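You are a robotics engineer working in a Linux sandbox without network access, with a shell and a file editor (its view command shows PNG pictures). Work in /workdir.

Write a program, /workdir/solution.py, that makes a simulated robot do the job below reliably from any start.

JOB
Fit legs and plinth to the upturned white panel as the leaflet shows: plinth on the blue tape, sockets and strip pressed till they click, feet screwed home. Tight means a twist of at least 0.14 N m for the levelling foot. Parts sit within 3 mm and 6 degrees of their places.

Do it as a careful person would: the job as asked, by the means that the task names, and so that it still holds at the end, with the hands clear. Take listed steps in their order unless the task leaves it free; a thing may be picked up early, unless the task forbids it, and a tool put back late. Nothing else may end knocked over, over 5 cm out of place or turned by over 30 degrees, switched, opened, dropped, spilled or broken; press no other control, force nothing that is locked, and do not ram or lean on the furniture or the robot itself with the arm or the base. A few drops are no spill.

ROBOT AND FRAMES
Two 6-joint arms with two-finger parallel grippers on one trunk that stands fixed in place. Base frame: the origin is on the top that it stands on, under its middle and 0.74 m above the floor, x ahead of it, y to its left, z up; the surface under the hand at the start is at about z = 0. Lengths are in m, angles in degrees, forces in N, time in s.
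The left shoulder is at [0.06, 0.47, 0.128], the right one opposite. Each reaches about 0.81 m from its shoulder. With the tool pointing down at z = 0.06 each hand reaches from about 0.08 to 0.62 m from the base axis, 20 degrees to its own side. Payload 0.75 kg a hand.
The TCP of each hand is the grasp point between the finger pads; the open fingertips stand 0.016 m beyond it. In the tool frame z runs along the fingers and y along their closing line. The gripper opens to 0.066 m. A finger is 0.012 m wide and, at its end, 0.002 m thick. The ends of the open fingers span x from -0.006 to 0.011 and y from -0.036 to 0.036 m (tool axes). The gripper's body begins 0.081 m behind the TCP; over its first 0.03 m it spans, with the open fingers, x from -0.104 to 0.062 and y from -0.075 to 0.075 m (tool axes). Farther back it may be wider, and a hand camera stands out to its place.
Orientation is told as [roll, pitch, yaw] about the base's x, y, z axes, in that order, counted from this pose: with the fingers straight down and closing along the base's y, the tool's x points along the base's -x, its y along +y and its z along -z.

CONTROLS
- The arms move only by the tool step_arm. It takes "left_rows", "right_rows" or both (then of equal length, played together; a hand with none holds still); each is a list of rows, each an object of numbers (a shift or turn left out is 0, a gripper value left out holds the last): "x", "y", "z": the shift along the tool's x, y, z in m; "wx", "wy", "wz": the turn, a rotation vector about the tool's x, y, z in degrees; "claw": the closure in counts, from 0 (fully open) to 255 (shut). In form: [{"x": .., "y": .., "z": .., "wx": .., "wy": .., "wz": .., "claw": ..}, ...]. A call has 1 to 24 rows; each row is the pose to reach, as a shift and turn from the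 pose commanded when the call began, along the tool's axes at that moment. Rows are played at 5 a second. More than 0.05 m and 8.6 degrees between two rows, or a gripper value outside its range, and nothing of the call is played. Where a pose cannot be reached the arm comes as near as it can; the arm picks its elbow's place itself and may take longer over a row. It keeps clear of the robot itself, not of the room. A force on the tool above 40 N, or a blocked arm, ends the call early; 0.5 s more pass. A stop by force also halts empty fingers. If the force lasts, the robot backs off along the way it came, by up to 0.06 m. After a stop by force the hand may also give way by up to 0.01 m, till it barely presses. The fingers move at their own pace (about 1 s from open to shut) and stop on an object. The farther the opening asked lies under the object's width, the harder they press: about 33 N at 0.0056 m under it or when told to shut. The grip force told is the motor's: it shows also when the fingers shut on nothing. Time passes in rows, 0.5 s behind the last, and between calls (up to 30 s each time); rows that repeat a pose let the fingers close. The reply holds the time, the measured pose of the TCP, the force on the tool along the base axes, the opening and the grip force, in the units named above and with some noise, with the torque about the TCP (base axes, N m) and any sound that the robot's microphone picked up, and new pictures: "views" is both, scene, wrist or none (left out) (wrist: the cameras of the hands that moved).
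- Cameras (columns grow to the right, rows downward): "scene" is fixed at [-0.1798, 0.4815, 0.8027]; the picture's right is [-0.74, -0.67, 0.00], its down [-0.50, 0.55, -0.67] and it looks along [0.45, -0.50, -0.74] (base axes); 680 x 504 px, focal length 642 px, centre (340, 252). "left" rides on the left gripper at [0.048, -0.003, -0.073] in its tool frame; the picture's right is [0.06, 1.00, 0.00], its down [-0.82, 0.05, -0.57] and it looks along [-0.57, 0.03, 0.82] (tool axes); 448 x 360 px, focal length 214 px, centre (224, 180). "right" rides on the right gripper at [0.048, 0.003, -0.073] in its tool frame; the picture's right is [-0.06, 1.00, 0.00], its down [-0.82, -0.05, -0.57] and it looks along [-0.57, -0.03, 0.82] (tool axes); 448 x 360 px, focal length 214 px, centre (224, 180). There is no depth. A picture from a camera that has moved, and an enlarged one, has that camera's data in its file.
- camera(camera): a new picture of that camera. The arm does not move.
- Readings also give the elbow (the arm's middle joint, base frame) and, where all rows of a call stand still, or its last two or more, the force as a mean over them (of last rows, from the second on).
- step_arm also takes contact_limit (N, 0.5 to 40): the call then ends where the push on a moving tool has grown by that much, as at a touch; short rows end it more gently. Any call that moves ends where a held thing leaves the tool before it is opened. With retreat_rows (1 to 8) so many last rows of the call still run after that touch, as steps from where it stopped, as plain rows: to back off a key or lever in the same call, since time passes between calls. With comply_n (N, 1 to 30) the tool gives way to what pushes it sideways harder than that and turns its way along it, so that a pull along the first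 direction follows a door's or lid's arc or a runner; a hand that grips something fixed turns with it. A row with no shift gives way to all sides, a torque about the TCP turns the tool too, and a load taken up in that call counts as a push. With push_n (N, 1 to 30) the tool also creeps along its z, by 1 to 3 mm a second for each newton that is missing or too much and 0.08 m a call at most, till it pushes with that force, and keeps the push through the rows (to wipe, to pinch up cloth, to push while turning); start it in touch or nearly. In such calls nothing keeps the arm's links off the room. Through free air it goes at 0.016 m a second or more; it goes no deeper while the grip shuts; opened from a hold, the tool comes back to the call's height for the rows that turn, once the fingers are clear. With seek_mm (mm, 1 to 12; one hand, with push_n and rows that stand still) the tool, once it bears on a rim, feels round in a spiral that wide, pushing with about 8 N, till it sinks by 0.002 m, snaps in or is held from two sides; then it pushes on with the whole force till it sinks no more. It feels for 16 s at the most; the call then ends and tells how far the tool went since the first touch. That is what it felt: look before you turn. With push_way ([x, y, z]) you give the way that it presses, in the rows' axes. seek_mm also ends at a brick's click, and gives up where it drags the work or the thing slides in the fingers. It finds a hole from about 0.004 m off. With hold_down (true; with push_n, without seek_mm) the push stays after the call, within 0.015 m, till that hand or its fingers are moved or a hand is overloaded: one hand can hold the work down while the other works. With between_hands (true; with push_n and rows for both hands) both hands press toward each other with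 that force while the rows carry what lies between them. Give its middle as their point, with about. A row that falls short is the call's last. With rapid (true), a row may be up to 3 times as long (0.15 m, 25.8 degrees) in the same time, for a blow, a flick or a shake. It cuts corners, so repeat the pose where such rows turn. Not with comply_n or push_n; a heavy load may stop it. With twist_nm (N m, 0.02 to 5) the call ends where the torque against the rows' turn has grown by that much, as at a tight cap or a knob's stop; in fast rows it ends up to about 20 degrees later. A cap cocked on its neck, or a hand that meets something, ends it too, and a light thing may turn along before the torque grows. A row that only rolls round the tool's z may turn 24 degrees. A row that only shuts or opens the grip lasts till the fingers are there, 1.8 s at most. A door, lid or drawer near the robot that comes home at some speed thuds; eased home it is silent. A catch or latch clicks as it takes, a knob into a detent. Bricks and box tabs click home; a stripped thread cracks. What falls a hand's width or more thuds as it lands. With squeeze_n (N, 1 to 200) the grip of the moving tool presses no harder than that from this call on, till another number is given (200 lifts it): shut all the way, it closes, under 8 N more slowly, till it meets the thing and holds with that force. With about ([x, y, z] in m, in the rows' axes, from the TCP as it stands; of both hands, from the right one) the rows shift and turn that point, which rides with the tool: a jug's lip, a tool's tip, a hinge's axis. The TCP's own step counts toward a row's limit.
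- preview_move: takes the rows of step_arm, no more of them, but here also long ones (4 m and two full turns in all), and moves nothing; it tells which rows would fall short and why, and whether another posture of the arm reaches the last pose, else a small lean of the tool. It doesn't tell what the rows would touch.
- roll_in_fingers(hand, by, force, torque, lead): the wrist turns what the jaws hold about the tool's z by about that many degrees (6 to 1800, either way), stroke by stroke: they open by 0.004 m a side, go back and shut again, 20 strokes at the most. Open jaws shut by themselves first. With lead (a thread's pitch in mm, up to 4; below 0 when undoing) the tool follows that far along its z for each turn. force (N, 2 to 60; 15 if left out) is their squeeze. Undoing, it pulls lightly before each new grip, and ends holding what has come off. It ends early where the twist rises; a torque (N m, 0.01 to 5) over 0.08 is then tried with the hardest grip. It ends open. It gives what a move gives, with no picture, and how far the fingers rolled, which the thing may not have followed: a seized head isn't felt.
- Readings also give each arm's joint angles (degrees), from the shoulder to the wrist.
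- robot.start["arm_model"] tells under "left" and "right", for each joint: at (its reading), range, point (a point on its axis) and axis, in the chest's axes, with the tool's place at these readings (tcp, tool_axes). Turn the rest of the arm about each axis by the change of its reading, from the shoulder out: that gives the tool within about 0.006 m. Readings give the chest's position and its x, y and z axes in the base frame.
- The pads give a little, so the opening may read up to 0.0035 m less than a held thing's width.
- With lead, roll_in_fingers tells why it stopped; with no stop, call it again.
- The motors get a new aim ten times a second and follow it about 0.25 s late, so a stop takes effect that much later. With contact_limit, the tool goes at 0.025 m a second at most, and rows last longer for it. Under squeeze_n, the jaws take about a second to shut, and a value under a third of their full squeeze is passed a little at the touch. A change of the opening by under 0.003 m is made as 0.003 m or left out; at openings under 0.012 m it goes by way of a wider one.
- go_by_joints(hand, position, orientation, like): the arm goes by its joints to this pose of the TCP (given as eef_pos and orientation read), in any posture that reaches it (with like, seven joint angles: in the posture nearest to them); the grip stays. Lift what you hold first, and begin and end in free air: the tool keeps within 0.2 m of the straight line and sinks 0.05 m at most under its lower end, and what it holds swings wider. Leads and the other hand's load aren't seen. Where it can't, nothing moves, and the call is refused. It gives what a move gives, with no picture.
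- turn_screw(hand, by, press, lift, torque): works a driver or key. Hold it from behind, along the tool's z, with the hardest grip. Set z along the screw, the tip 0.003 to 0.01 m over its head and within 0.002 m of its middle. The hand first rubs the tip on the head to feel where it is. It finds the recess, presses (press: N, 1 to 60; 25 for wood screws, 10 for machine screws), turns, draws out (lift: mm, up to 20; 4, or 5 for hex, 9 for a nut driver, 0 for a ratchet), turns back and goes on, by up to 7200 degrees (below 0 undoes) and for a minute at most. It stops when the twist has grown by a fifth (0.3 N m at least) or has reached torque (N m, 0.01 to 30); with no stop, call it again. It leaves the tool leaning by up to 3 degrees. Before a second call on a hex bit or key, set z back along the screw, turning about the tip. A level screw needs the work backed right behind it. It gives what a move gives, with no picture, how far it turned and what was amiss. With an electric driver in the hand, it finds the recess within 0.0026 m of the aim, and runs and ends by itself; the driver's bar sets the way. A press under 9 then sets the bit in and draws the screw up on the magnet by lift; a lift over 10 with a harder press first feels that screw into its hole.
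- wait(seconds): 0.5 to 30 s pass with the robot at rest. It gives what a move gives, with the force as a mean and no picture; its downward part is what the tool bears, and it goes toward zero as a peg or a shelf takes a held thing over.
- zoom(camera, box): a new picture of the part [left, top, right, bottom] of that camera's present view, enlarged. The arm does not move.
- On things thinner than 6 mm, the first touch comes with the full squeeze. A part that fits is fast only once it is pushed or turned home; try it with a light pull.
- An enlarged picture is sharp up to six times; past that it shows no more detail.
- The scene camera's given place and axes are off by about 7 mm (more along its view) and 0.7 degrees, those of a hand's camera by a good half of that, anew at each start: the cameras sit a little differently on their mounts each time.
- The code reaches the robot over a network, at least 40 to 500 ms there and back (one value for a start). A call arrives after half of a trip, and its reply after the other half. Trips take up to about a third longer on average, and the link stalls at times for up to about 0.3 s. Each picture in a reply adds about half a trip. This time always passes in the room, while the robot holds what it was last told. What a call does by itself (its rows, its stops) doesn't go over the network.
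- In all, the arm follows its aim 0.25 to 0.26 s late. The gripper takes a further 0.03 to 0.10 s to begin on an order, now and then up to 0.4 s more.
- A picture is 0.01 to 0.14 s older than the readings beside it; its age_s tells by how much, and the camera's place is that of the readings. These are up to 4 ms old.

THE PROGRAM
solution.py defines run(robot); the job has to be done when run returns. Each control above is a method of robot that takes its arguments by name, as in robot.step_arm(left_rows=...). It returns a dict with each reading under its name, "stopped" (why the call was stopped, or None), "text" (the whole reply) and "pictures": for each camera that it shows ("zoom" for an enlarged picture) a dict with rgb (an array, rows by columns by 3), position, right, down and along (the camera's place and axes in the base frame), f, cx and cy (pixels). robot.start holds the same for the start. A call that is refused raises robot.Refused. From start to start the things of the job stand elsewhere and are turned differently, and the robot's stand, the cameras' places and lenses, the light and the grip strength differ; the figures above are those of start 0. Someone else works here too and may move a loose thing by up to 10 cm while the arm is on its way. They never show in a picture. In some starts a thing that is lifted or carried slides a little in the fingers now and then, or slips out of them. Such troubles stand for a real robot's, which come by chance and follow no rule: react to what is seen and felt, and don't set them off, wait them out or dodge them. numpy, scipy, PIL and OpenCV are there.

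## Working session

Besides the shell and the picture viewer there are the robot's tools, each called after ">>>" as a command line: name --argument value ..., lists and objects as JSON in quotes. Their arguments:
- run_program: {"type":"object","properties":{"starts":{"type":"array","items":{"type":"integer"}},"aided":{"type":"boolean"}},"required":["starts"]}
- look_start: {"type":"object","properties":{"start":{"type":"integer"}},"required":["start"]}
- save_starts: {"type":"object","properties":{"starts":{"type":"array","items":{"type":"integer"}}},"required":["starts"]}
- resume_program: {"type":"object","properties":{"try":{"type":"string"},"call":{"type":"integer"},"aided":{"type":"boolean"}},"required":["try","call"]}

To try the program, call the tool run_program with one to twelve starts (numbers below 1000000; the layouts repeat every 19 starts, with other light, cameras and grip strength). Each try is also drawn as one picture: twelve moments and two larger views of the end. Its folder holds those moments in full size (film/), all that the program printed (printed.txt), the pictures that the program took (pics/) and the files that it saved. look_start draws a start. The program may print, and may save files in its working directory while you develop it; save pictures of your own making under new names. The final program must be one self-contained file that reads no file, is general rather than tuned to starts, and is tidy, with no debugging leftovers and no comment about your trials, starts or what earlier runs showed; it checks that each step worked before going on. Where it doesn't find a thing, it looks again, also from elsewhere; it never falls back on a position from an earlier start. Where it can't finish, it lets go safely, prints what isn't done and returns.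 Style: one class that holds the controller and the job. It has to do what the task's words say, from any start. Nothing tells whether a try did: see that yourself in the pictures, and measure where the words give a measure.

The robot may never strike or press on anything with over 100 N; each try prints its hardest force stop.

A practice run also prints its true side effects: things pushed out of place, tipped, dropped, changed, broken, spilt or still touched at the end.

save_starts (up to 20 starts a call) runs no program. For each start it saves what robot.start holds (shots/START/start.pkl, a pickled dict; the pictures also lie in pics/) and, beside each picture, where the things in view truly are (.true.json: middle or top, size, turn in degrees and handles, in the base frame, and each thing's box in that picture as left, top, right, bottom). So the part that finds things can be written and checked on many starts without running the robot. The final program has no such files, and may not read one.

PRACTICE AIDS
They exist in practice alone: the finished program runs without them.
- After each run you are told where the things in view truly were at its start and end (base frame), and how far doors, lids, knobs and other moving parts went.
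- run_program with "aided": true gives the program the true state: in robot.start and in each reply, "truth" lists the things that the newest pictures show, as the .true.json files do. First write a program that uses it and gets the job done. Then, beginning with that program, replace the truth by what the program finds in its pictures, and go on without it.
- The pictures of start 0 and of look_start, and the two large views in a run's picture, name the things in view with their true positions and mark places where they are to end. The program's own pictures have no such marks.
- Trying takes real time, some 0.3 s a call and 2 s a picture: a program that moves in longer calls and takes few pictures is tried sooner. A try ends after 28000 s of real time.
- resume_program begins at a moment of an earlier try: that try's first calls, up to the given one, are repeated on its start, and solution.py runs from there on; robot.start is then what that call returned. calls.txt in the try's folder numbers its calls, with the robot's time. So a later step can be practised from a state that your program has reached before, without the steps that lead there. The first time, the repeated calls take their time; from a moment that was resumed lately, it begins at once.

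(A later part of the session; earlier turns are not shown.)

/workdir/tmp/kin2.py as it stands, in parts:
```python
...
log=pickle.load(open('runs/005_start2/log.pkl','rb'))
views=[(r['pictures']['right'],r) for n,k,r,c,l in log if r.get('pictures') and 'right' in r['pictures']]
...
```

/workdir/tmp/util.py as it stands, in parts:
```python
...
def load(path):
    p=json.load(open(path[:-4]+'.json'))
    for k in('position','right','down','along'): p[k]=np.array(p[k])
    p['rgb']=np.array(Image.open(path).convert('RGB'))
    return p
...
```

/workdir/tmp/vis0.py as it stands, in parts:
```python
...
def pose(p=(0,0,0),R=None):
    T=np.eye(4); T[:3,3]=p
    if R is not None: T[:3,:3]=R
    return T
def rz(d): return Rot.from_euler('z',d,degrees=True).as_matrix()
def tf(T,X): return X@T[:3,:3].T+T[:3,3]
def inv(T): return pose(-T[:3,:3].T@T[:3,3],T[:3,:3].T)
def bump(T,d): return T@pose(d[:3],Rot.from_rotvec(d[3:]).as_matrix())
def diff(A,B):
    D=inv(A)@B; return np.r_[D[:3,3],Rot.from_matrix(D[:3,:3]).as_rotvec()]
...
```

View /workdir/tmp/a.png

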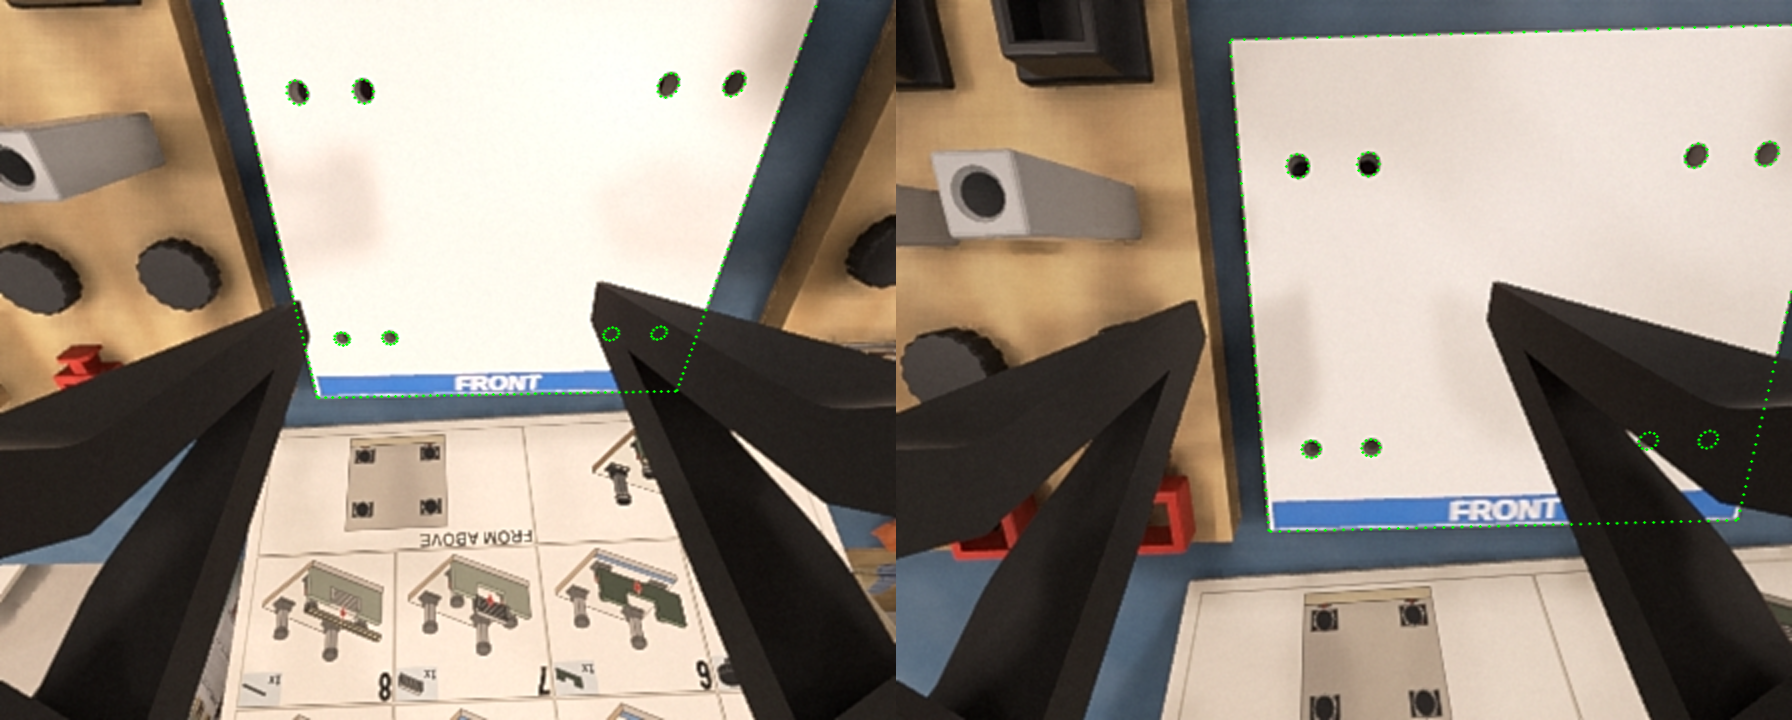

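```bash
cd /workdir; cat >> tmp/kin2.py <<'E'
from scipy.optimize import least_squares
st=pickle.load(open('shots/2/start.pkl','rb')); am=st['arm_model']['right']
idx=[0,1,3,4,5,6]
def fk(q):
    T=np.eye(4)
    for k,j in enumerate(idx):
        a=np.array(am['axis'][j]); a/=np.linalg.norm(a); c=np.array(am['point'][j])+[0,0,.128]
        R=Rot.from_rotvec(a*np.radians(q[k]-am['at'][j])).as_matrix(); T=T@pose(c-R@c,R)
    return T@pose(np.array(am['tcp'])+[0,0,.128],Rot.from_matrix(np.array(am['tool_axes']).T).as_matrix())
R0=np.diag([-1.,1,-1])
def rpy(o): return Rot.from_euler('xyz',o,degrees=True).as_matrix()@R0
print('fk check')
for p,r in views[:6]:
    d=diff(fk(np.array(r['right_joint angles'])[idx]),pose(r['right_eef_pos'],rpy(r['right_orientation']))); print(d[:3]*1000,np.degrees(d[3:]))
def resid(x,pr=True):
    o=[]
    for q,Tc,true in data:
        q=np.array(q)[idx]; A=fk(q); B=fk(q+x[:6])
        P=pose(x[12:15]*1e-3,rz(x[15]))@bump(B@inv(A)@Tc,np.r_[x[6:9]*1e-3,np.radians(x[9:12])])
        d=diff(P,true); o.append(np.r_[d[:3]*1000/0.5,np.degrees(d[3:])/0.2])
    return np.r_[np.concatenate(o),x[:6]/2,x[6:9]/3,x[9:12]/0.4,x[12:15]/0.5,x[15]/0.3] if pr else np.array(o)
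s=least_squares(resid,np.zeros(16)); print(s.x); print(resid(s.x,False)*[.5,.5,.5,.2,.2,.2])
def ik(T,q):
    return least_squares(lambda q:diff(fk(q),T)*[1e3,1e3,1e3,57,57,57],q).x
print('friction')
qp=None
for n,k,r,c,l in log[2:]:
    if n!='step_arm': continue
    q=np.array(r['right_joint angles'])[idx]; q=ik(pose(r['right_eef_pos'],rpy(r['right_orientation'])),q); qc=ik(pose(*c['right']),q)
    print(q-qc,'  dq',None if qp is None else qc-qp); qp=qc
E
python3 tmp/kin2.py | tail -n +15
```

```text
fk check
[-0.08 -0.23 -0.23] [0.05 0.03 0.05]
[ 0.15 -0.09  0.02] [-0.01 -0.01  0.03]
[-0.14  0.08  0.21] [ 0.04 -0.03  0.03]
[ 0.27 -0.05 -0.05] [-0.    0.05  0.04]
[ 0.1  -0.34  0.57] [-0.01  0.1   0.05]
[-0.26  0.02  0.12] [ 0.   -0.1   0.05]
[ 0.13 -0.14  0.12  0.82 -1.14 -2.44  0.1  -2.89  0.64  0.38  0.16 -0.01 -0.18  0.51 -0.08 -0.34]
[[ 0.21 -0.57 -0.16 -0.04 -0.14 -0.01]
 [ 0.08 -0.26 -0.26 -0.06 -0.09 -0.04]
 [ 0.46  0.73  0.03  0.07  0.03 -0.03]
 [-0.39 -0.03 -0.35  0.15 -0.11  0.05]
 [-0.21  0.09  0.14  0.03  0.05  0.01]
 [-0.06  0.04 -0.05  0.02 -0.11 -0.01]
 [-0.45 -0.56  0.06 -0.09  0.05 -0.03]
 [-0.48  0.03  0.26  0.03  0.04 -0.02]
 [-0.02  0.56  0.17 -0.01  0.02  0.11]
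 [-0.3   0.05  0.37  0.02  0.12 -0.06]
 [ 0.11  1.2  -0.15  0.33 -0.09 -0.06]
 [-0.2  -0.57 -0.74 -0.25  0.28  0.02]
 [ 0.57  1.27  0.24  0.21 -0.03  0.  ]
 [ 0.66 -2.05  0.45 -0.32  0.02  0.07]]
friction
[-0.08  0.83  0.14 -0.05  0.06 -0.2 ]   dq None
[ 0.05  2.27  0.01 -0.05  0.27 -0.08]   dq [  0.    -1.73  12.64  -0.   -10.9   -0.01]
[-0.16  2.28  0.16 -0.09  0.15 -0.17]   dq [  2.11 -15.4   24.92   0.    -9.52   2.1 ]
[ 0.31  0.3   1.3  -0.1  -0.6   0.3 ]   dq [-13.28  19.61 -32.26  -0.01  12.67 -13.27]
[-0.11  2.56 -0.2  -0.09  0.39  0.18]   dq [  6.08 -11.58  19.68  -0.03  -8.09 -38.92]
[-0.05  2.22  0.26  0.06  0.03 -0.25]   dq [-0.01 -0.01  0.01  0.04 -0.06 89.99]
[-0.07  2.12  0.34  0.08 -0.04  0.2 ]   dq [  0.     0.01  -0.01  -0.01   0.04 -45.  ]
[ 0.13  0.19  0.96 -0.38 -0.29  0.12]   dq [ -5.94  11.06 -16.46  15.1   18.73  -3.77]
[-0.16  2.36 -0.03  0.34  0.12 -0.08]   dq [ 12.96 -18.53  30.51 -33.5  -34.55  15.63]
[ 0.16  2.43 -0.26 -0.26  0.31  0.39]   dq [-12.42  -2.98   4.48  33.22  -6.61 -22.21]
[-0.13  0.35  0.67  0.09 -0.25  0.01]   dq [  8.75  21.2  -35.46 -23.25  41.07  12.45]
[-0.35  2.58 -0.09 -0.07  0.07 -0.45]   dq [  1.68 -13.51  35.07   8.45 -34.03   2.91]
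[-0.21  2.27  0.88 -0.   -0.32 -0.44]   dq [ -0.    -3.74 -17.47  -0.    21.21   0.02]
[-0.02  2.17 -0.19 -0.04 -0.26 -0.03]   dq [ -5.26 -11.67   7.18  -0.     4.49  -5.26]
[-0.26  0.5   0.19  0.03  0.38 -0.46]   dq [  5.26  12.18   1.61   0.   -13.79   5.25]
[-0.14  0.41  0.33  0.03  0.34 -0.35]   dq [-0.11  0.11 -0.16 -0.    0.06 -0.11]
[-0.02  0.34  0.44  0.03  0.3  -0.23]   dq [-0.11  0.11 -0.17 -0.    0.06 -0.11]
[ 0.08  0.26  0.58  0.03  0.24 -0.13]   dq [-0.11  0.11 -0.17 -0.    0.06 -0.11]
[ 0.17  0.31  0.74 -0.02  0.11 -0.03]   dq [-0.11  0.11 -0.17 -0.    0.06 -0.11]
[0.17 0.19 0.85 0.03 0.04 0.06]   dq [-0.11  0.11 -0.17 -0.    0.06 -0.11]
[0.13 0.1  0.88 0.08 0.01 0.02]   dq [-0.11  0.11 -0.17 -0.    0.06 -0.11]
[-0.02  0.25  0.7   0.08  0.05 -0.14]   dq [ 0.11 -0.11  0.17  0.   -0.06  0.11]
[-0.12  0.38  0.52  0.08  0.1  -0.23]   dq [ 0.11 -0.11  0.17  0.   -0.06  0.11]
[-0.22  0.5   0.33  0.08  0.17 -0.33]   dq [ 0.11 -0.11  0.17  0.   -0.06  0.11]
[-0.23  0.62  0.17  0.08  0.21 -0.45]   dq [ 0.11 -0.11  0.17  0.   -0.06  0.11]
[-0.25  0.71  0.09  0.08  0.2  -0.46]   dq [ 0.11 -0.11  0.17  0.   -0.06  0.11]
[-0.25  0.85 -0.12  0.03  0.36 -0.46]   dq [ 0.11 -0.11  0.16  0.   -0.06  0.11]
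[-0.31  0.67  0.19  0.03  0.23 -0.52]   dq [ 0.07  0.17 -0.27  0.    0.09  0.07]
[-0.2   0.48  0.44  0.04  0.16 -0.31]   dq [ 0.07  0.17 -0.27  0.    0.09  0.07]
[-0.18  0.33  0.64  0.04  0.1  -0.29]   dq [ 0.06  0.17 -0.27  0.    0.1   0.07]
[-0.27  0.29  0.6   0.06 -0.03 -0.38]   dq [ 0.06  0.18 -0.27  0.    0.1   0.06]
[-0.21  0.19  0.86  0.06 -0.19 -0.32]   dq [ 0.06  0.18 -0.27  0.    0.1   0.06]
[-0.21  0.16  0.99  0.06 -0.29 -0.32]   dq [ 0.06  0.18 -0.27  0.    0.1   0.06]
[-0.14  0.37  0.65  0.06 -0.16 -0.25]   dq [-0.06 -0.18  0.27 -0.   -0.1  -0.06]
[-0.07  0.54  0.38  0.06 -0.06 -0.18]   dq [-0.06 -0.18  0.27 -0.   -0.1  -0.06]
[-0.03  0.77  0.14  0.09  0.09 -0.15]   dq [-0.06 -0.18  0.27 -0.   -0.1  -0.06]
[ 0.07  0.93 -0.05  0.04  0.2  -0.04]   dq [-0.06 -0.17  0.27 -0.   -0.1  -0.07]
[ 0.15  1.13 -0.08  0.02  0.26  0.04]   dq [-0.07 -0.17  0.27 -0.   -0.09 -0.07]
[ 0.07  1.27 -0.07  0.    0.32  0.06]   dq [-0.07 -0.17  0.27 -0.   -0.09 -0.07]
[ 0.02  1.31  0.09  0.09  0.18 -0.  ]   dq [-0.   -0.03 -0.15 -0.    0.18  0.  ]
[ 0.02  1.33  0.26  0.09 -0.02 -0.  ]   dq [-0.   -0.03 -0.15 -0.    0.18  0.  ]
[ 0.01  1.34  0.43  0.09 -0.19 -0.01]   dq [-0.   -0.02 -0.15 -0.    0.18  0.  ]
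[ 0.05  1.36  0.61  0.03 -0.3   0.04]   dq [-0.   -0.02 -0.15 -0.    0.18  0.  ]
[ 0.01  1.34  0.84  0.07 -0.37 -0.01]   dq [-0.   -0.02 -0.16 -0.    0.18  0.  ]
[-0.01  1.37  0.83  0.1  -0.26 -0.04]   dq [-0.   -0.02 -0.16 -0.    0.18  0.  ]
[-0.01  1.37  0.6   0.1  -0.03 -0.04]   dq [ 0.    0.02  0.16  0.   -0.18 -0.  ]
[0.02 1.3  0.47 0.01 0.11 0.01]   dq [ 0.    0.02  0.16  0.   -0.18 -0.  ]
[-0.01  1.28  0.32  0.07  0.21 -0.03]   dq [ 0.    0.02  0.15  0.   -0.18 -0.  ]
[-0.01  1.25  0.16  0.07  0.39 -0.03]   dq [ 0.    0.02  0.15  0.   -0.18 -0.  ]
[-0.01  1.23 -0.    0.09  0.35 -0.03]   dq [ 0.    0.03  0.15  0.   -0.18 -0.  ]
[-0.01  1.16 -0.01  0.05  0.29 -0.03]   dq [ 0.    0.03  0.15  0.   -0.18 -0.  ]
```

```bash
cd /workdir; cat > solution.py <<'E'
import numpy as np, pickle, time
from scipy.spatial.transform import Rotation as Rot
R0=np.diag([-1.,1,-1])
def rpy(o): return Rot.from_euler('xyz',o,degrees=True).as_matrix()@R0
def proj(p,X):
    d=np.array(X)-p['position']
    z=d@p['along']
    return p['cx']+p['f']*(d@p['right'])/z, p['cy']+p['f']*(d@p['down'])/z
def run(robot):
    t0=time.time()
    robot.go_by_joints(hand='left',position=[0.3,0.3,0.28],orientation=[0,0,0])
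    robot.go_by_joints(hand='right',position=[0.35,-0.3,0.28],orientation=[0,0,0])
    r=robot.camera(camera='scene'); ps=r['pictures']['scene']
    loose=[t for t in r['truth'] if t['centre'][2]<0.0195 and 'panel' not in t['name']]
    for t in loose:
        u,v=proj(ps,t['centre']); robot.zoom(camera='scene',box=[int(u-56),int(v-42),int(u+57),int(v+42)])
    for t in loose:
        c=np.array(t['centre']); h='left' if c[1]>0 else 'right'
        for o in ([0,0,0],[0,0,70 if h=='right' else -70]):
            robot.go_by_joints(hand=h,position=list(c*[1,1,0]+[0,0,0.15]),orientation=o)
            p=robot.camera(camera=h)['pictures'][h]
            u,v=proj(p,c); v=max(v,61); robot.zoom(camera=h,box=[int(u-75),int(v-60),int(u+75),int(v+60)])
    print(t0,time.time())
E
```

```text
(no output)
```

>>> run_program --starts '[1,18,3]' --aided true

```text
start 1: the program ran to its end; ended at 11 s after 17 calls; force stops 0; side effects: none; picture: runs/006_start1/film.png
truly, at the start (base frame, m): slim unit floor panel middle [0.309, -0.052, 0.009], turned -177.0 degrees; square leg middle [0.303, 0.183, 0.06], turned -91.0 degrees; square leg middle [0.302, -0.243, 0.06], turned -92.0 degrees; square leg middle [0.304, 0.267, 0.06], turned -91.0 degrees; square leg middle [0.298, -0.327, 0.06], turned -92.0 degrees; red plinth collar middle [0.445, -0.249, 0.031], turned -92.0 degrees; red plinth collar middle [0.442, -0.333, 0.031], turned -92.0 degrees; notched green plinth middle [0.329, -0.418, 0.066], turned -2.0 degrees; vent grille middle [0.448, 0.223, 0.045], turned -91.0 degrees; leg socket middle [0.192, 0.126, 0.018], turned 155.0 degrees; levelling foot middle [0.375, 0.129, 0.014], turned 160.0 degrees; leg socket middle [0.167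, -0.244, 0.018], turned -110.0 degrees; levelling foot middle [0.372, -0.246, 0.021], turned -92.0 degrees; leg socket middle [0.234, 0.268, 0.031], turned -91.0 degrees; levelling foot middle [0.374, 0.266, 0.021], turned -91.0 degrees; leg socket middle [0.228, -0.324, 0.031], turned -92.0 degrees
truly, at the end (base frame, m): slim unit floor panel middle [0.309, -0.052, 0.009], turned -177.0 degrees; square leg middle [0.303, 0.183, 0.06], turned -91.0 degrees; square leg middle [0.302, -0.243, 0.06], turned -92.0 degrees; square leg middle [0.304, 0.267, 0.06], turned -91.0 degrees; square leg middle [0.298, -0.327, 0.06], turned -92.0 degrees; red plinth collar middle [0.445, -0.249, 0.031], turned -92.0 degrees; red plinth collar middle [0.442, -0.333, 0.031], turned -92.0 degrees; notched green plinth middle [0.329, -0.418, 0.066], turned -2.0 degrees; vent grille middle [0.448, 0.223, 0.045], turned -91.0 degrees; leg socket middle [0.192, 0.126, 0.018], turned 155.0 degrees; levelling foot middle [0.375, 0.129, 0.014], turned 160.0 degrees; leg socket middle [0.167, -0.244, 0.018], turned -110.0 degrees; levelling foot middle [0.372, -0.246, 0.021], turned -92.0 degrees; leg socket middle [0.234, 0.268, 0.031], turned -91.0 degrees; levelling foot middle [0.374, 0.266, 0.021], turned -91.0 degrees; leg socket middle [0.228, -0.324, 0.031], turned -92.0 degrees
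1798625454.7186162 1798625482.8642523

start 18: the program ran to its end; ended at 12 s after 17 calls; force stops 0; side effects: none; picture: runs/006_start18/film.png
truly, at the start (base frame, m): slim unit floor panel middle [0.348, -0.021, 0.009], turned -90.0 degrees; square leg middle [0.315, 0.172, 0.06], turned -90.0 degrees; square leg middle [0.315, -0.232, 0.06], turned -90.0 degrees; square leg middle [0.315, 0.256, 0.06], turned -90.0 degrees; square leg middle [0.315, -0.316, 0.06], turned -90.0 degrees; red plinth collar middle [0.458, -0.232, 0.031], turned -90.0 degrees; red plinth collar middle [0.458, -0.316, 0.031], turned -90.0 degrees; notched green plinth middle [0.35, -0.406, 0.066], turned 0.0 degrees; vent grille middle [0.46, 0.214, 0.045], turned -90.0 degrees; leg socket middle [0.245, 0.172, 0.031], turned -90.0 degrees; levelling foot middle [0.385, 0.172, 0.021], turned -90.0 degrees; leg socket middle [0.173, -0.269, 0.018], turned 124.0 degrees; levelling foot middle [0.385, -0.232, 0.021], turned -90.0 degrees; leg socket middle [0.245, 0.256, 0.031], turned -90.0 degrees; levelling foot middle [0.385, 0.256, 0.021], turned -90.0 degrees; leg socket middle [0.167, -0.327, 0.019], turned -137.0 degrees
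truly, at the end (base frame, m): slim unit floor panel middle [0.348, -0.021, 0.009], turned -90.0 degrees; square leg middle [0.315, 0.172, 0.06], turned -90.0 degrees; square leg middle [0.315, -0.232, 0.06], turned -90.0 degrees; square leg middle [0.315, 0.256, 0.06], turned -90.0 degrees; square leg middle [0.315, -0.316, 0.06], turned -90.0 degrees; red plinth collar middle [0.458, -0.232, 0.031], turned -90.0 degrees; red plinth collar middle [0.458, -0.316, 0.031], turned -90.0 degrees; notched green plinth middle [0.35, -0.406, 0.066], turned 0.0 degrees; vent grille middle [0.46, 0.214, 0.045], turned -90.0 degrees; leg socket middle [0.245, 0.172, 0.031], turned -90.0 degrees; levelling foot middle [0.385, 0.172, 0.021], turned -90.0 degrees; leg socket middle [0.173, -0.269, 0.018], turned 124.0 degrees; levelling foot middle [0.385, -0.232, 0.021], turned -90.0 degrees; leg socket middle [0.245, 0.256, 0.031], turned -90.0 degrees; levelling foot middle [0.385, 0.256, 0.021], turned -90.0 degrees; leg socket middle [0.167, -0.327, 0.019], turned -137.0 degrees
1798625457.4809473 1798625487.5499766

start 3: the program ran to its end; ended at 7 s after 10 calls; force stops 0; side effects: none; picture: runs/006_start3/film.png
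truly, at the start (base frame, m): slim unit floor panel middle [0.327, -0.04, 0.009], turned -84.0 degrees; square leg middle [0.311, 0.165, 0.06], turned -89.0 degrees; square leg middle [0.326, -0.239, 0.06], turned -91.0 degrees; square leg middle [0.309, 0.249, 0.06], turned -89.0 degrees; square leg middle [0.324, -0.323, 0.06], turned -91.0 degrees; red plinth collar middle [0.469, -0.243, 0.031], turned -91.0 degrees; red plinth collar middle [0.467, -0.327, 0.031], turned -91.0 degrees; notched green plinth middle [0.357, -0.414, 0.066], turned -1.0 degrees; vent grille middle [0.455, 0.21, 0.045], turned -89.0 degrees; levelling foot middle [0.381, 0.166, 0.021], turned -89.0 degrees; leg socket middle [0.173, -0.235, 0.019], turned 156.0 degrees; levelling foot middle [0.396, -0.241, 0.021], turned -91.0 degrees; leg socket middle [0.239, 0.247, 0.031], turned -89.0 degrees; levelling foot middle [0.379, 0.25, 0.021], turned -89.0 degrees; leg socket middle [0.254, -0.322, 0.031], turned -91.0 degrees; levelling foot middle [0.394, -0.325, 0.021], turned -91.0 degrees
truly, at the end (base frame, m): slim unit floor panel middle [0.327, -0.04, 0.009], turned -84.0 degrees; square leg middle [0.311, 0.165, 0.06], turned -89.0 degrees; square leg middle [0.326, -0.239, 0.06], turned -91.0 degrees; square leg middle [0.309, 0.249, 0.06], turned -89.0 degrees; square leg middle [0.324, -0.323, 0.06], turned -91.0 degrees; red plinth collar middle [0.469, -0.243, 0.031], turned -91.0 degrees; red plinth collar middle [0.467, -0.327, 0.031], turned -91.0 degrees; notched green plinth middle [0.357, -0.414, 0.066], turned -1.0 degrees; vent grille middle [0.455, 0.21, 0.045], turned -89.0 degrees; leg socket middle [0.241, 0.163, 0.031], turned -89.0 degrees; levelling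 foot middle [0.381, 0.166, 0.021], turned -89.0 degrees; leg socket middle [0.173, -0.235, 0.019], turned 156.0 degrees; levelling foot middle [0.396, -0.241, 0.021], turned -91.0 degrees; leg socket middle [0.239, 0.247, 0.031], turned -89.0 degrees; levelling foot middle [0.379, 0.25, 0.021], turned -89.0 degrees; leg socket middle [0.254, -0.322, 0.031], turned -91.0 degrees
1798625457.5238976 1798625476.837458
```

```bash
cd /workdir; python3 - <<'E'
import sys,glob; sys.path.insert(0,'tmp')
from PIL import Image
fs=sorted(glob.glob('runs/006_start1/pics/*zoom.png'))+sorted(glob.glob('runs/006_start18/pics/*zoom.png'))+sorted(glob.glob('runs/006_start3/pics/*zoom.png'))
print(fs)
o=Image.new('RGB',(448*4,360*4))
for k,f in enumerate(fs[:16]): o.paste(Image.open(f).resize((448,360)),(448*(k%4),360*(k//4)))
o.resize((1500,1205),Image.LANCZOS).save('tmp/a.png')
E
```

```text
['runs/006_start1/pics/004_zoom.png', 'runs/006_start1/pics/005_zoom.png', 'runs/006_start1/pics/008_zoom.png', 'runs/006_start1/pics/011_zoom.png', 'runs/006_start1/pics/015_zoom.png', 'runs/006_start1/pics/018_zoom.png', 'runs/006_start18/pics/004_zoom.png', 'runs/006_start18/pics/005_zoom.png', 'runs/006_start18/pics/008_zoom.png', 'runs/006_start18/pics/011_zoom.png', 'runs/006_start18/pics/015_zoom.png', 'runs/006_start18/pics/018_zoom.png', 'runs/006_start3/pics/004_zoom.png', 'runs/006_start3/pics/007_zoom.png', 'runs/006_start3/pics/010_zoom.png']
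```

View /workdir/tmp/a.png

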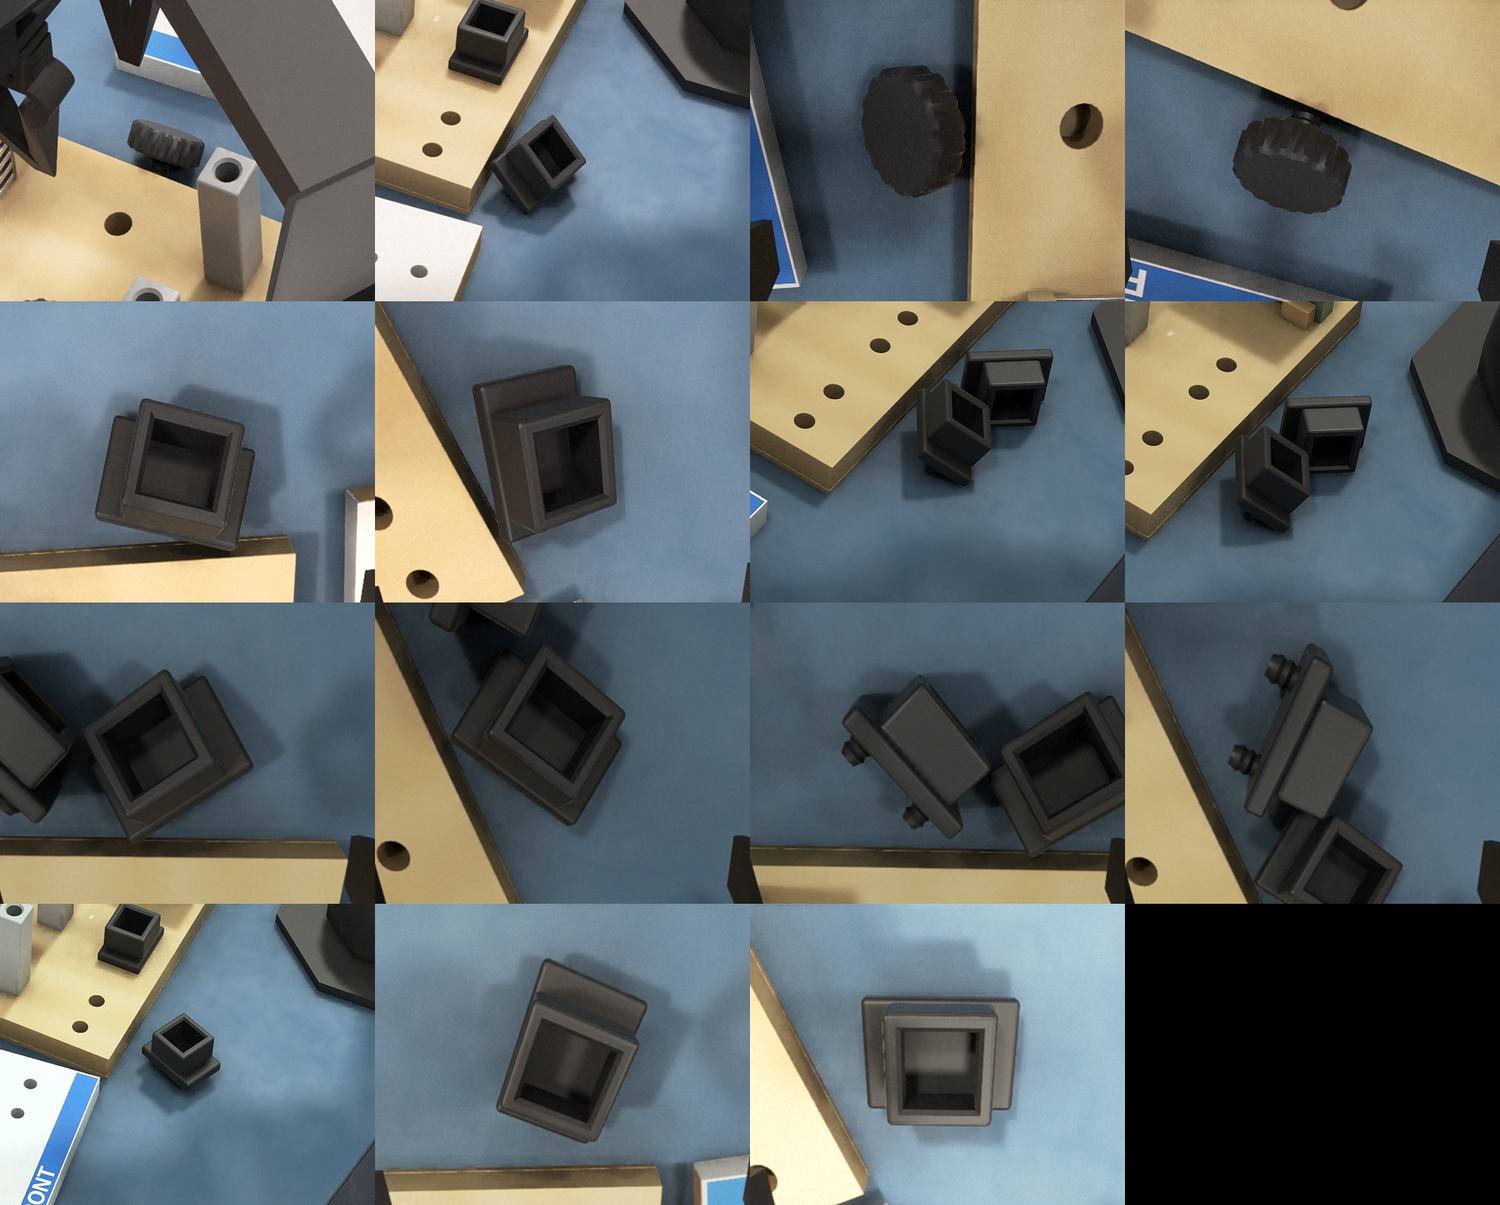

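```bash
cd /workdir; cat >> tmp/kin2.py <<'E'
print('STIFF')
def jac(q):
    T=fk(q); J=[]
    for k in range(6):
        d=np.zeros(6); d[k]=1e-3; B=fk(q+d)
        J.append(np.r_[B[:3,3]-T[:3,3],Rot.from_matrix(B[:3,:3]@T[:3,:3].T).as_rotvec()]/np.radians(1e-3))
    return np.array(J).T
Es=[];Ts=[]
for n,k,r,c,l in log[2:]:
    if n!='step_arm': continue
    q=np.array(r['right_joint angles'])[idx]; q=ik(pose(r['right_eef_pos'],rpy(r['right_orientation'])),q); qc=ik(pose(*c['right']),q)
    Es.append(q-qc); Ts.append(jac(q).T@np.r_[r['right_contact_force'],r['right_torque']])
Es=np.array(Es);Ts=np.array(Ts)
for j in range(6):
    a,b=np.polyfit(Es[:,j],Ts[:,j],1); print(j,'Nm/deg',a,'Nm/rad',a*57.3,'centre',-b/a,'res',np.std(Ts[:,j]-a*Es[:,j]-b))
print(np.c_[Es[:16],Ts[:16]])
print(am)
E
python3 tmp/kin2.py | sed -n '/STIFF/,$p'
```

```text
STIFF
0 Nm/deg 0.516138182412387 Nm/rad 29.57471785222977 centre 0.018660439901117085 res 0.2624083454949053
1 Nm/deg -0.2549709859720151 Nm/rad -14.609837496196466 centre 1.4779218190243055 res 0.7097943808269928
2 Nm/deg 4.201098336242044 Nm/rad 240.72293466666912 centre 0.3360528723191052 res 0.9282901945496265
3 Nm/deg -0.08421889140213024 Nm/rad -4.825742477342062 centre -0.5646512249299376 res 0.10749183001940409
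4 Nm/deg -1.8440332686367964 Nm/rad -105.66310629288843 centre 0.1283110318479703 res 1.0958938287924398
5 Nm/deg 0.0697149526423403 Nm/rad 3.994666786406099 centre -0.025507460060614565 res 0.02281378738614144
[[-0.08  0.83  0.14 -0.05  0.06 -0.2  -0.46  1.47  3.1  -0.15  2.44 -0.03]
 [ 0.05  2.27  0.01 -0.05  0.27 -0.08 -0.21 -1.46 -3.17 -0.1  -2.1  -0.05]
 [-0.16  2.28  0.16 -0.09  0.15 -0.17 -0.23 -0.04 -2.44 -0.05 -1.69  0.02]
 [ 0.31  0.3   1.3  -0.1  -0.6   0.3  -0.43  1.73  3.25 -0.09  2.25  0.05]
 [-0.11  2.56 -0.2  -0.09  0.39  0.18 -0.13 -0.47 -2.71 -0.12 -2.   -0.02]
 [-0.05  2.22  0.26  0.06  0.03 -0.25  0.01  0.3  -1.02 -0.04 -1.    0.  ]
 [-0.07  2.12  0.34  0.08 -0.04  0.2   0.25  0.4  -0.63  0.08 -0.75  0.01]
 [ 0.13  0.19  0.96 -0.38 -0.29  0.12  0.84  1.21  2.98 -0.13  2.06  0.02]
 [-0.16  2.36 -0.03  0.34  0.12 -0.08  0.52 -0.64 -2.63 -0.2  -1.59 -0.06]
 [ 0.16  2.43 -0.26 -0.26  0.31  0.39 -0.09 -0.17 -2.39  0.18 -1.54 -0.02]
 [-0.13  0.35  0.67  0.09 -0.25  0.01 -0.45  0.58  2.17  0.03  1.69 -0.01]
 [-0.35  2.58 -0.09 -0.07  0.07 -0.45 -0.22  0.08 -2.3  -0.18 -1.57 -0.07]
 [-0.21  2.27  0.88 -0.   -0.32 -0.44 -0.05  1.33  1.18 -0.07  0.12 -0.06]
 [-0.02  2.17 -0.19 -0.04 -0.26 -0.03  0.2  -0.23 -2.48  0.07 -1.97  0.01]
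 [-0.26  0.5   0.19  0.03  0.38 -0.46 -0.01 -0.06  1.45 -0.06  1.3  -0.02]
 [-0.14  0.41  0.33  0.03  0.34 -0.35  0.01  0.45  1.47 -0.03  1.08 -0.01]]
{'at': [37.88, -3.29, 0.0, 82.98, -0.02, 100.96, 37.73], 'range': [[-175.0, 175.0], [-104.0, 70.0], [0.0, 0.0], [2.0, 178.0], [-175.0, 175.0], [-105.0, 126.0], [-175.0, 175.0]], 'point': [[0.06, -0.47, -0.048], [0.06, -0.47, 0.0], [0.06, -0.47, 0.0], [0.0933, -0.4441, 0.303], [0.2487, -0.3233, 0.3388], [0.3263, -0.2629, 0.3567], [0.3254, -0.2636, 0.2519]], 'axis': [[0.0, 0.0, 1.0], [-0.614, 0.7893, 0.0], [0.0, 0.0, 0.0], [-0.614, 0.7893, 0.0], [0.7766, 0.604, 0.179], [-0.6139, 0.7894, -0.0004], [-0.0086, -0.0072, -0.9999]], 'slides': [False, False, False, False, False, False, False], 'tcp': [0.3247, -0.2643, 0.1569], 'tool_axes': [[-1.0, -0.0017, 0.0078], [-0.0018, 1.0, -0.0072], [-0.0078, -0.0072, -0.9999]]}
```

```bash
cd /workdir; cat >> tmp/kin2.py <<'E'
print('LS')
D=[]
for n,k,r,c,l in log[2:]:
    if n!='step_arm': continue
    q=np.array(r['right_joint angles'])[idx]; q=ik(pose(r['right_eef_pos'],rpy(r['right_orientation'])),q); qc=ik(pose(*c['right']),q)
    D.append((jac(q),np.radians(q-qc),np.array(r['right_contact_force']),np.array(r['right_torque'])))
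for mode in('pos','pos3',0.02,0.05,0.1,0.2):
    A=[];b=[]
    for J,e,F,M in D:
        if mode=='pos': P=np.linalg.pinv(J[:3].T)
        elif mode=='pos3': P=np.c_[np.linalg.inv(J[:3,:3].T),np.zeros((3,3))]
        else: P=np.linalg.solve(J@J.T+mode**2*np.eye(6),J)[:3]
        A.append(np.c_[P*e,P[:,1:3]]); b.append(F)
    A=np.vstack(A); b=np.concatenate(b); x=np.linalg.lstsq(A,b,rcond=None)[0]; print(mode,x,np.std(A@x-b))
E
python3 tmp/kin2.py | sed -n '/^LS/,$p'
```

```text
LS
pos [     35.71      42.26     417.14     121.03     113.46 -130464.84      -0.57      -2.65] 2.0870319188051245
pos3 [ 38.93  43.18 157.21  -0.     0.     0.    -0.67  -0.82] 2.3103151729602223
0.02 [ 12.5   74.99  67.53 204.57  31.34  20.29  -1.33  -0.32] 1.6968010834330536
0.05 [ 18.7   79.19  88.53 244.42  35.99  16.48  -1.4   -0.44] 1.674319736036558
0.1 [ 25.39  90.32 153.98 350.72  41.75  14.32  -1.6   -0.82] 1.7313460930436615
0.2 [ 26.89 110.9  393.62 516.89  45.86  25.42  -1.97  -2.23] 1.9434880874498666
```

```bash
cd /workdir; mkdir -p src; cat > src/dev0.py <<'E'
import pickle, time
R0=np.diag([-1.,1,-1])
def rpy(o): return Rot.from_euler('xyz',o,degrees=True).as_matrix()@R0
JOINTS=[0,1,3,4,5,6]
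class Ctl:
    def __init__(s,robot):
        s.robot=robot; s.log=[]; s.arms={}
        for h in('left','right'):
            m=robot.start['arm_model'][h]; chest=np.array(robot.start['chest position'])*[0,0,1]
            ax=np.array(m['axis'])[JOINTS]
            a=NS(name=h,axes=ax/np.linalg.norm(ax,axis=1)[:,None],points=np.array(m['point'])[JOINTS]+chest,at=np.radians(m['at'])[JOINTS],
                 limits=np.radians(m['range'])[JOINTS],home=pose(np.array(m['tcp'])+chest,Rot.from_matrix(np.array(m['tool_axes']).T).as_matrix()),
                 offset=np.zeros(6),sag=np.radians([0,1.3,0.42,0,0,0]),band=np.radians([0.2,1.0,0.5,0.2,0.3,0.3]),cmd=None)
            s.arms[h]=a
        s.read(robot.start)
    def chain(s,a,q):
        T=np.eye(4); ax=[];pt=[]
        for R,w,c in zip(Rot.from_rotvec(a.axes*(q-a.at)[:,None]).as_matrix(),a.axes,a.points):
            ax.append(T[:3,:3]@w); pt.append(tf(T,c)); T=T@pose(c-R@c,R)
        T=T@a.home; ax=np.array(ax)
        return T,np.c_[np.cross(ax,T[:3,3]-pt),ax].T
    def fk(s,a,q): return s.chain(a,q)[0]
    def ik(s,a,T,q):
        q=q.copy()
        for i in range(40):
            A,J=s.chain(a,q); e=np.r_[T[:3,3]-A[:3,3],Rot.from_matrix(T[:3,:3]@A[:3,:3].T).as_rotvec()]
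            if np.abs(e).max()<1e-6: return q
            d=J.T@np.linalg.solve(J@J.T+1e-6*np.eye(6),e); q=np.clip(q+d*min(1,0.4/np.abs(d).max()),*a.limits.T)
        return None
    def read(s,r):
        s.last=r
        for h,a in s.arms.items():
            q=np.radians(r[h+'_joint angles'])[JOINTS]; a.T=pose(r[h+'_eef_pos'],rpy(r[h+'_orientation']))
            a.q=s.ik(a,a.T,q); a.q=q if a.q is None else a.q; a.F=np.array(r[h+'_contact_force']); a.width=r[h+'_grip_width']
    def call(s,name,**k):
        r=getattr(s.robot,name)(**k)
        if 'left_eef_pos' in r: s.read(r)
        s.log.append((name,k,{a:b for a,b in r.items()},{h:(a.q.copy(),None if a.cmd is None else a.cmd.copy()) for h,a in s.arms.items()}))
        if r.get('stopped'): print('STOPPED',r['stopped'])
        return r
    def jump(s,a,p,o):
        s.call('go_by_joints',hand=a.name,position=list(map(float,p)),orientation=list(map(float,o)))
        a.cmd=s.ik(a,pose(p,rpy(o)),a.q)
    def play(s,a,qs,claw=None,**k):
        for i in range(0,len(qs),24):
            T0=s.fk(a,a.cmd); rows=[]
            for q in qs[i:i+24]:
                d=diff(T0,s.fk(a,q)); rows.append(dict(zip(['x','y','z','wx','wy','wz'],map(float,np.r_[d[:3],np.degrees(d[3:])]))))
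                if claw is not None: rows[-1]['claw']=claw
            a.cmd=q; r=s.call('step_arm',**{a.name+'_rows':rows},**k)
        return r
    def follow(s,a,path,**k):
        prev=a.q; side=np.clip((a.sag-(a.q-a.cmd))/a.band,-1,1); cmds=[]; run=np.zeros(6)
        for q in path:
            dq=q-prev; prev=q; run=np.where(run*dq>0,run+dq,dq)
            side=np.clip(side+dq/np.radians(0.03),-1,1); cmds.append(q-a.sag+side*a.band)
        r=s.play(a,cmds,**k)
        err=(a.q-path[-1])*(np.abs(run)>np.radians(0.05))
        a.sag+=0.6*err; a.band=np.clip(a.band-0.3*err*side,0.001,0.03)
        return r
    def glide(s,a,T,step=0.03,**k):
        A=s.fk(a,a.q); d=diff(A,T); n=int(max(1,np.ceil(np.linalg.norm(d[:3])/step),np.ceil(np.degrees(np.linalg.norm(d[3:]))/6)))
        path=[];q=a.q
        for i in range(n):
            q=s.ik(a,bump(A,d*(i+1)/n),q); path.append(q)
        r=s.follow(a,path,**k)
        print(a.name,T[:3,3].round(4),'err',((a.T[:3,3]-T[:3,3])*1000).round(1),np.degrees(diff(T,a.T)[3:]).round(2),'sag',np.degrees(a.sag).round(2),'band',np.degrees(a.band).round(2),a.F)
        return r
    def zoom(s,a,u,v,z):
        w,h=448/z,360/z; l=int(np.clip(u-w/2,0,448-w)); t=int(np.clip(v-h/2,0,360-h))
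        return s.call('zoom',camera=a.name,box=[l,t,int(l+w),int(t+h)])['pictures']['zoom']
np.set_printoptions(suppress=True,linewidth=200)
E
cat > src/exp.py <<'E'
def run(robot):
    s=Ctl(robot); L,R=s.arms['left'],s.arms['right']
    s.jump(L,[0.25,0.33,0.28],[0,0,0]); s.jump(R,[0.32,-0.08,0.2],[0,0,0])
    P=lambda p,o=(0,0,0): pose(p,rpy(o))
    for p in ([0.33,-0.05,0.12],[0.29,-0.08,0.10],[0.33,-0.03,0.10]):
        for k in range(3): s.glide(R,P(p))
    for z in (0.08,0.07,0.065,0.06): s.glide(R,P([0.33,-0.03,z]))
    for d in ([1,0,0],[0,1,0],[-1,0,0],[0,-1,0],[.5,.5,0],[0,0,0]):
        for k in range(2): s.glide(R,P(np.array([0.33,-0.03,0.06])+np.array(d)*0.001))
    s.glide(R,P([0.3,0.0,0.07]))
    for c in (0,64,128,192,255):
        r=s.play(R,[R.cmd]*3,claw=c,views='wrist'); print(c,R.width,r['right_finger_force'])
        s.zoom(R,224,180,2)
    s.glide(R,P([0.33,-0.05,0.045])); s.glide(R,P([0.33,-0.05,0.04]))
    T=s.fk(R,R.cmd)
    for i in range(16):
        T[2,3]-=0.003
        r=s.play(R,[s.ik(R,T,R.cmd)]*3); print(i,np.degrees(R.q-R.cmd).round(2),R.T[:3,3],r['right_orientation'],r.get('right_mean force'),r['right_torque'])
        if r['stopped'] or R.F[2]>28: break
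    s.call('camera',camera='right')
    print(r['text'])
    for i in range(8):
        T[2,3]+=0.006
        r=s.play(R,[s.ik(R,T,R.cmd)]*3); print(i,np.degrees(R.q-R.cmd).round(2),R.T[:3,3],r['right_orientation'],r.get('right_mean force'),r['right_torque'])
    pickle.dump(s.log,open('log.pkl','wb'))
E
cat tmp/vis0.py src/dev0.py src/exp.py > solution.py
```

```text
(no output)
```

>>> run_program --starts '[2]' --aided true

```text
start 2: the program ran to its end; ended at 55 s after 58 calls; force stops 0; side effects: none; picture: runs/007_start2/film.png
truly, at the start (base frame, m): slim unit floor panel middle [0.358, 0.01, 0.009], turned 90.0 degrees; square leg middle [0.3, 0.229, 0.06], turned -89.0 degrees; square leg middle [0.307, -0.181, 0.06], turned -89.0 degrees; square leg middle [0.298, 0.313, 0.06], turned -89.0 degrees; square leg middle [0.308, -0.265, 0.06], turned -89.0 degrees; red plinth collar middle [0.451, -0.18, 0.031], turned -89.0 degrees; red plinth collar middle [0.452, -0.264, 0.031], turned -89.0 degrees; notched green plinth middle [0.344, -0.355, 0.066], turned 1.0 degrees; vent grille middle [0.444, 0.274, 0.045], turned -89.0 degrees; leg socket middle [0.23, 0.227, 0.031], turned -89.0 degrees; levelling foot middle [0.37, 0.23, 0.021], turned -89.0 degrees; leg socket middle [0.237, -0.182, 0.031], turned -89.0 degrees; levelling foot middle [0.377, -0.181, 0.021], turned -89.0 degrees; leg socket middle [0.228, 0.311, 0.031], turned -89.0 degrees; levelling foot middle [0.368, 0.314, 0.021], turned -89.0 degrees; leg socket middle [0.238, -0.266, 0.031], turned -89.0 degrees
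truly, at the end (base frame, m): slim unit floor panel middle [0.358, 0.01, 0.009], turned 90.0 degrees; square leg middle [0.3, 0.229, 0.06], turned -89.0 degrees; square leg middle [0.307, -0.181, 0.06], turned -89.0 degrees; square leg middle [0.298, 0.313, 0.06], turned -89.0 degrees; red plinth collar middle [0.451, -0.18, 0.031], turned -89.0 degrees; red plinth collar middle [0.452, -0.264, 0.031], turned -89.0 degrees; notched green plinth middle [0.344, -0.355, 0.066], turned 1.0 degrees; vent grille middle [0.444, 0.274, 0.045], turned -89.0 degrees; leg socket middle [0.23, 0.227, 0.031], turned -89.0 degrees; levelling foot middle [0.37, 0.23, 0.021], turned -89.0 degrees; leg socket middle [0.237, -0.182, 0.031], turned -89.0 degrees; levelling foot middle [0.377, -0.181, 0.021], turned -89.0 degrees; leg socket middle [0.228, 0.311, 0.031], turned -89.0 degrees; levelling foot middle [0.368, 0.314, 0.021], turned -89.0 degrees; leg socket middle [0.238, -0.266, 0.031], turned -89.0 degrees; levelling foot middle [0.378, -0.265, 0.021], turned -89.0 degrees
.92, 15.49] [-0.25, 0.33, 0.03]
4 [-0.04 -0.44 -0.38 -0.07  1.07 -0.03] [ 0.3297 -0.0499  0.0335] [0.3, -0.4, 0.0] [0.4, -1.0, 18.01] [-0.27, 0.37, -0.02]
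5 [-0.03 -0.77 -0.42 -0.1   1.3  -0.01] [ 0.3297 -0.0499  0.0335] [0.4, -0.5, 0.0] [-0.8, -3.57, 20.55] [-0.3, 0.42, 0.07]
6 [-0.04 -1.18 -0.3  -0.07  1.37 -0.02] [ 0.3296 -0.05    0.0335] [0.6, -0.6, 0.0] [-2.54, -5.63, 23.04] [-0.34, 0.49, 0.04]
7 [-0.01 -1.49 -0.33 -0.12  0.85  0.02] [ 0.3309 -0.0478  0.0334] [1.3, -1.1, 0.0] [-1.91, -4.39, 22.69] [-0.31, 0.39, 0.05]
8 [-0.01 -1.74 -0.51 -0.12  1.28  0.01] [ 0.3309 -0.0478  0.0334] [1.3, -1.1, 0.0] [-2.46, -5.61, 28.84] [-0.34, 0.52, 0.02]
time: 45.1
left_eef_pos: [0.2508, 0.3289, 0.2755]
left_orientation: [0.7, 0.7, 0.2]
left_contact_force: [0.9, -1.2, 0.3]
left_mean force: [1.22, -0.74, 0.02]
left_torque: [0.01, 0.03, -0.02]
left_grip_width: 0.0659
left_finger_force: 0.1
left_joint angles: [36.5, -21.7, 0.0, 102.8, -0.1, 99.9, 36.7]
left_elbow: [0.015, 0.503, 0.429]
right_eef_pos: [0.3309, -0.0478, 0.0334]
right_orientation: [1.3, -1.1, 0.0]
right_contact_force: [-1.8, -5.4, 28.3]
right_mean force: [-2.46, -5.61, 28.84]
right_torque: [-0.34, 0.52, 0.02]
right_grip_width: 0.0
right_finger_force: 25.6
right_joint angles: [57.4, 34.0, 0.0, 77.6, -0.2, 66.7, 57.4]
right_elbow: [0.177, -0.2871, 0.3441]
right joints allow a turn about the tool's z of: [110.0, -230.0]
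chest position: [0.0, 0.0, 0.128]
chest axes: [[1.0, 0.0, 0.0003], [0.0, 1.0, -0.0001], [-0.0003, 0.0001, 1.0]]
0 [-0.   -1.23 -0.17 -0.12  0.43  0.02] [ 0.3309 -0.0477  0.0334] [1.3, -1.1, 0.0] [-2.15, -4.8, 20.45] [-0.1, 0.25, -0.01]
1 [-0.02 -0.67  0.06 -0.09 -0.22  0.  ] [ 0.3309 -0.0477  0.0334] [1.2, -1.0, 0.0] [-3.13, -5.28, 10.66] [0.18, -0.01, 0.03]
2 [-0.03 -0.1   0.23 -0.11 -0.37  0.  ] [ 0.3303 -0.0489  0.0336] [0.7, -0.7, 0.0] [-2.93, -4.69, 4.54] [0.19, -0.07, 0.02]
3 [-0.02  0.37  0.66 -0.12 -0.33  0.01] [ 0.3286 -0.0516  0.0334] [-0.1, -0.2, 0.0] [-3.42, -5.22, 0.21] [0.23, -0.11, -0.01]
4 [-0.03  0.88  0.4  -0.08 -0.08 -0.  ] [ 0.3284 -0.0517  0.0362] [-0.5, 0.1, 0.0] [-4.34, -6.81, -0.79] [0.15, -0.1, 0.01]
5 [-0.01  1.25  0.41 -0.13 -0.02  0.03] [ 0.328  -0.0523  0.0389] [-0.9, 0.3, 0.0] [-3.37, -5.5, -1.85] [0.16, -0.13, 0.04]
6 [-0.01  1.69  0.13 -0.12  0.18  0.01] [ 0.3282 -0.0521  0.0425] [-1.2, 0.5, 0.0] [-2.67, -4.62, -2.22] [0.15, -0.13, 0.01]
7 [ 0.01  2.02  0.34 -0.11  0.    0.03] [ 0.3276 -0.0526  0.0446] [-1.5, 0.7, 0.0] [-1.77, -3.26, -2.77] [0.17, -0.14, 0.02]
```

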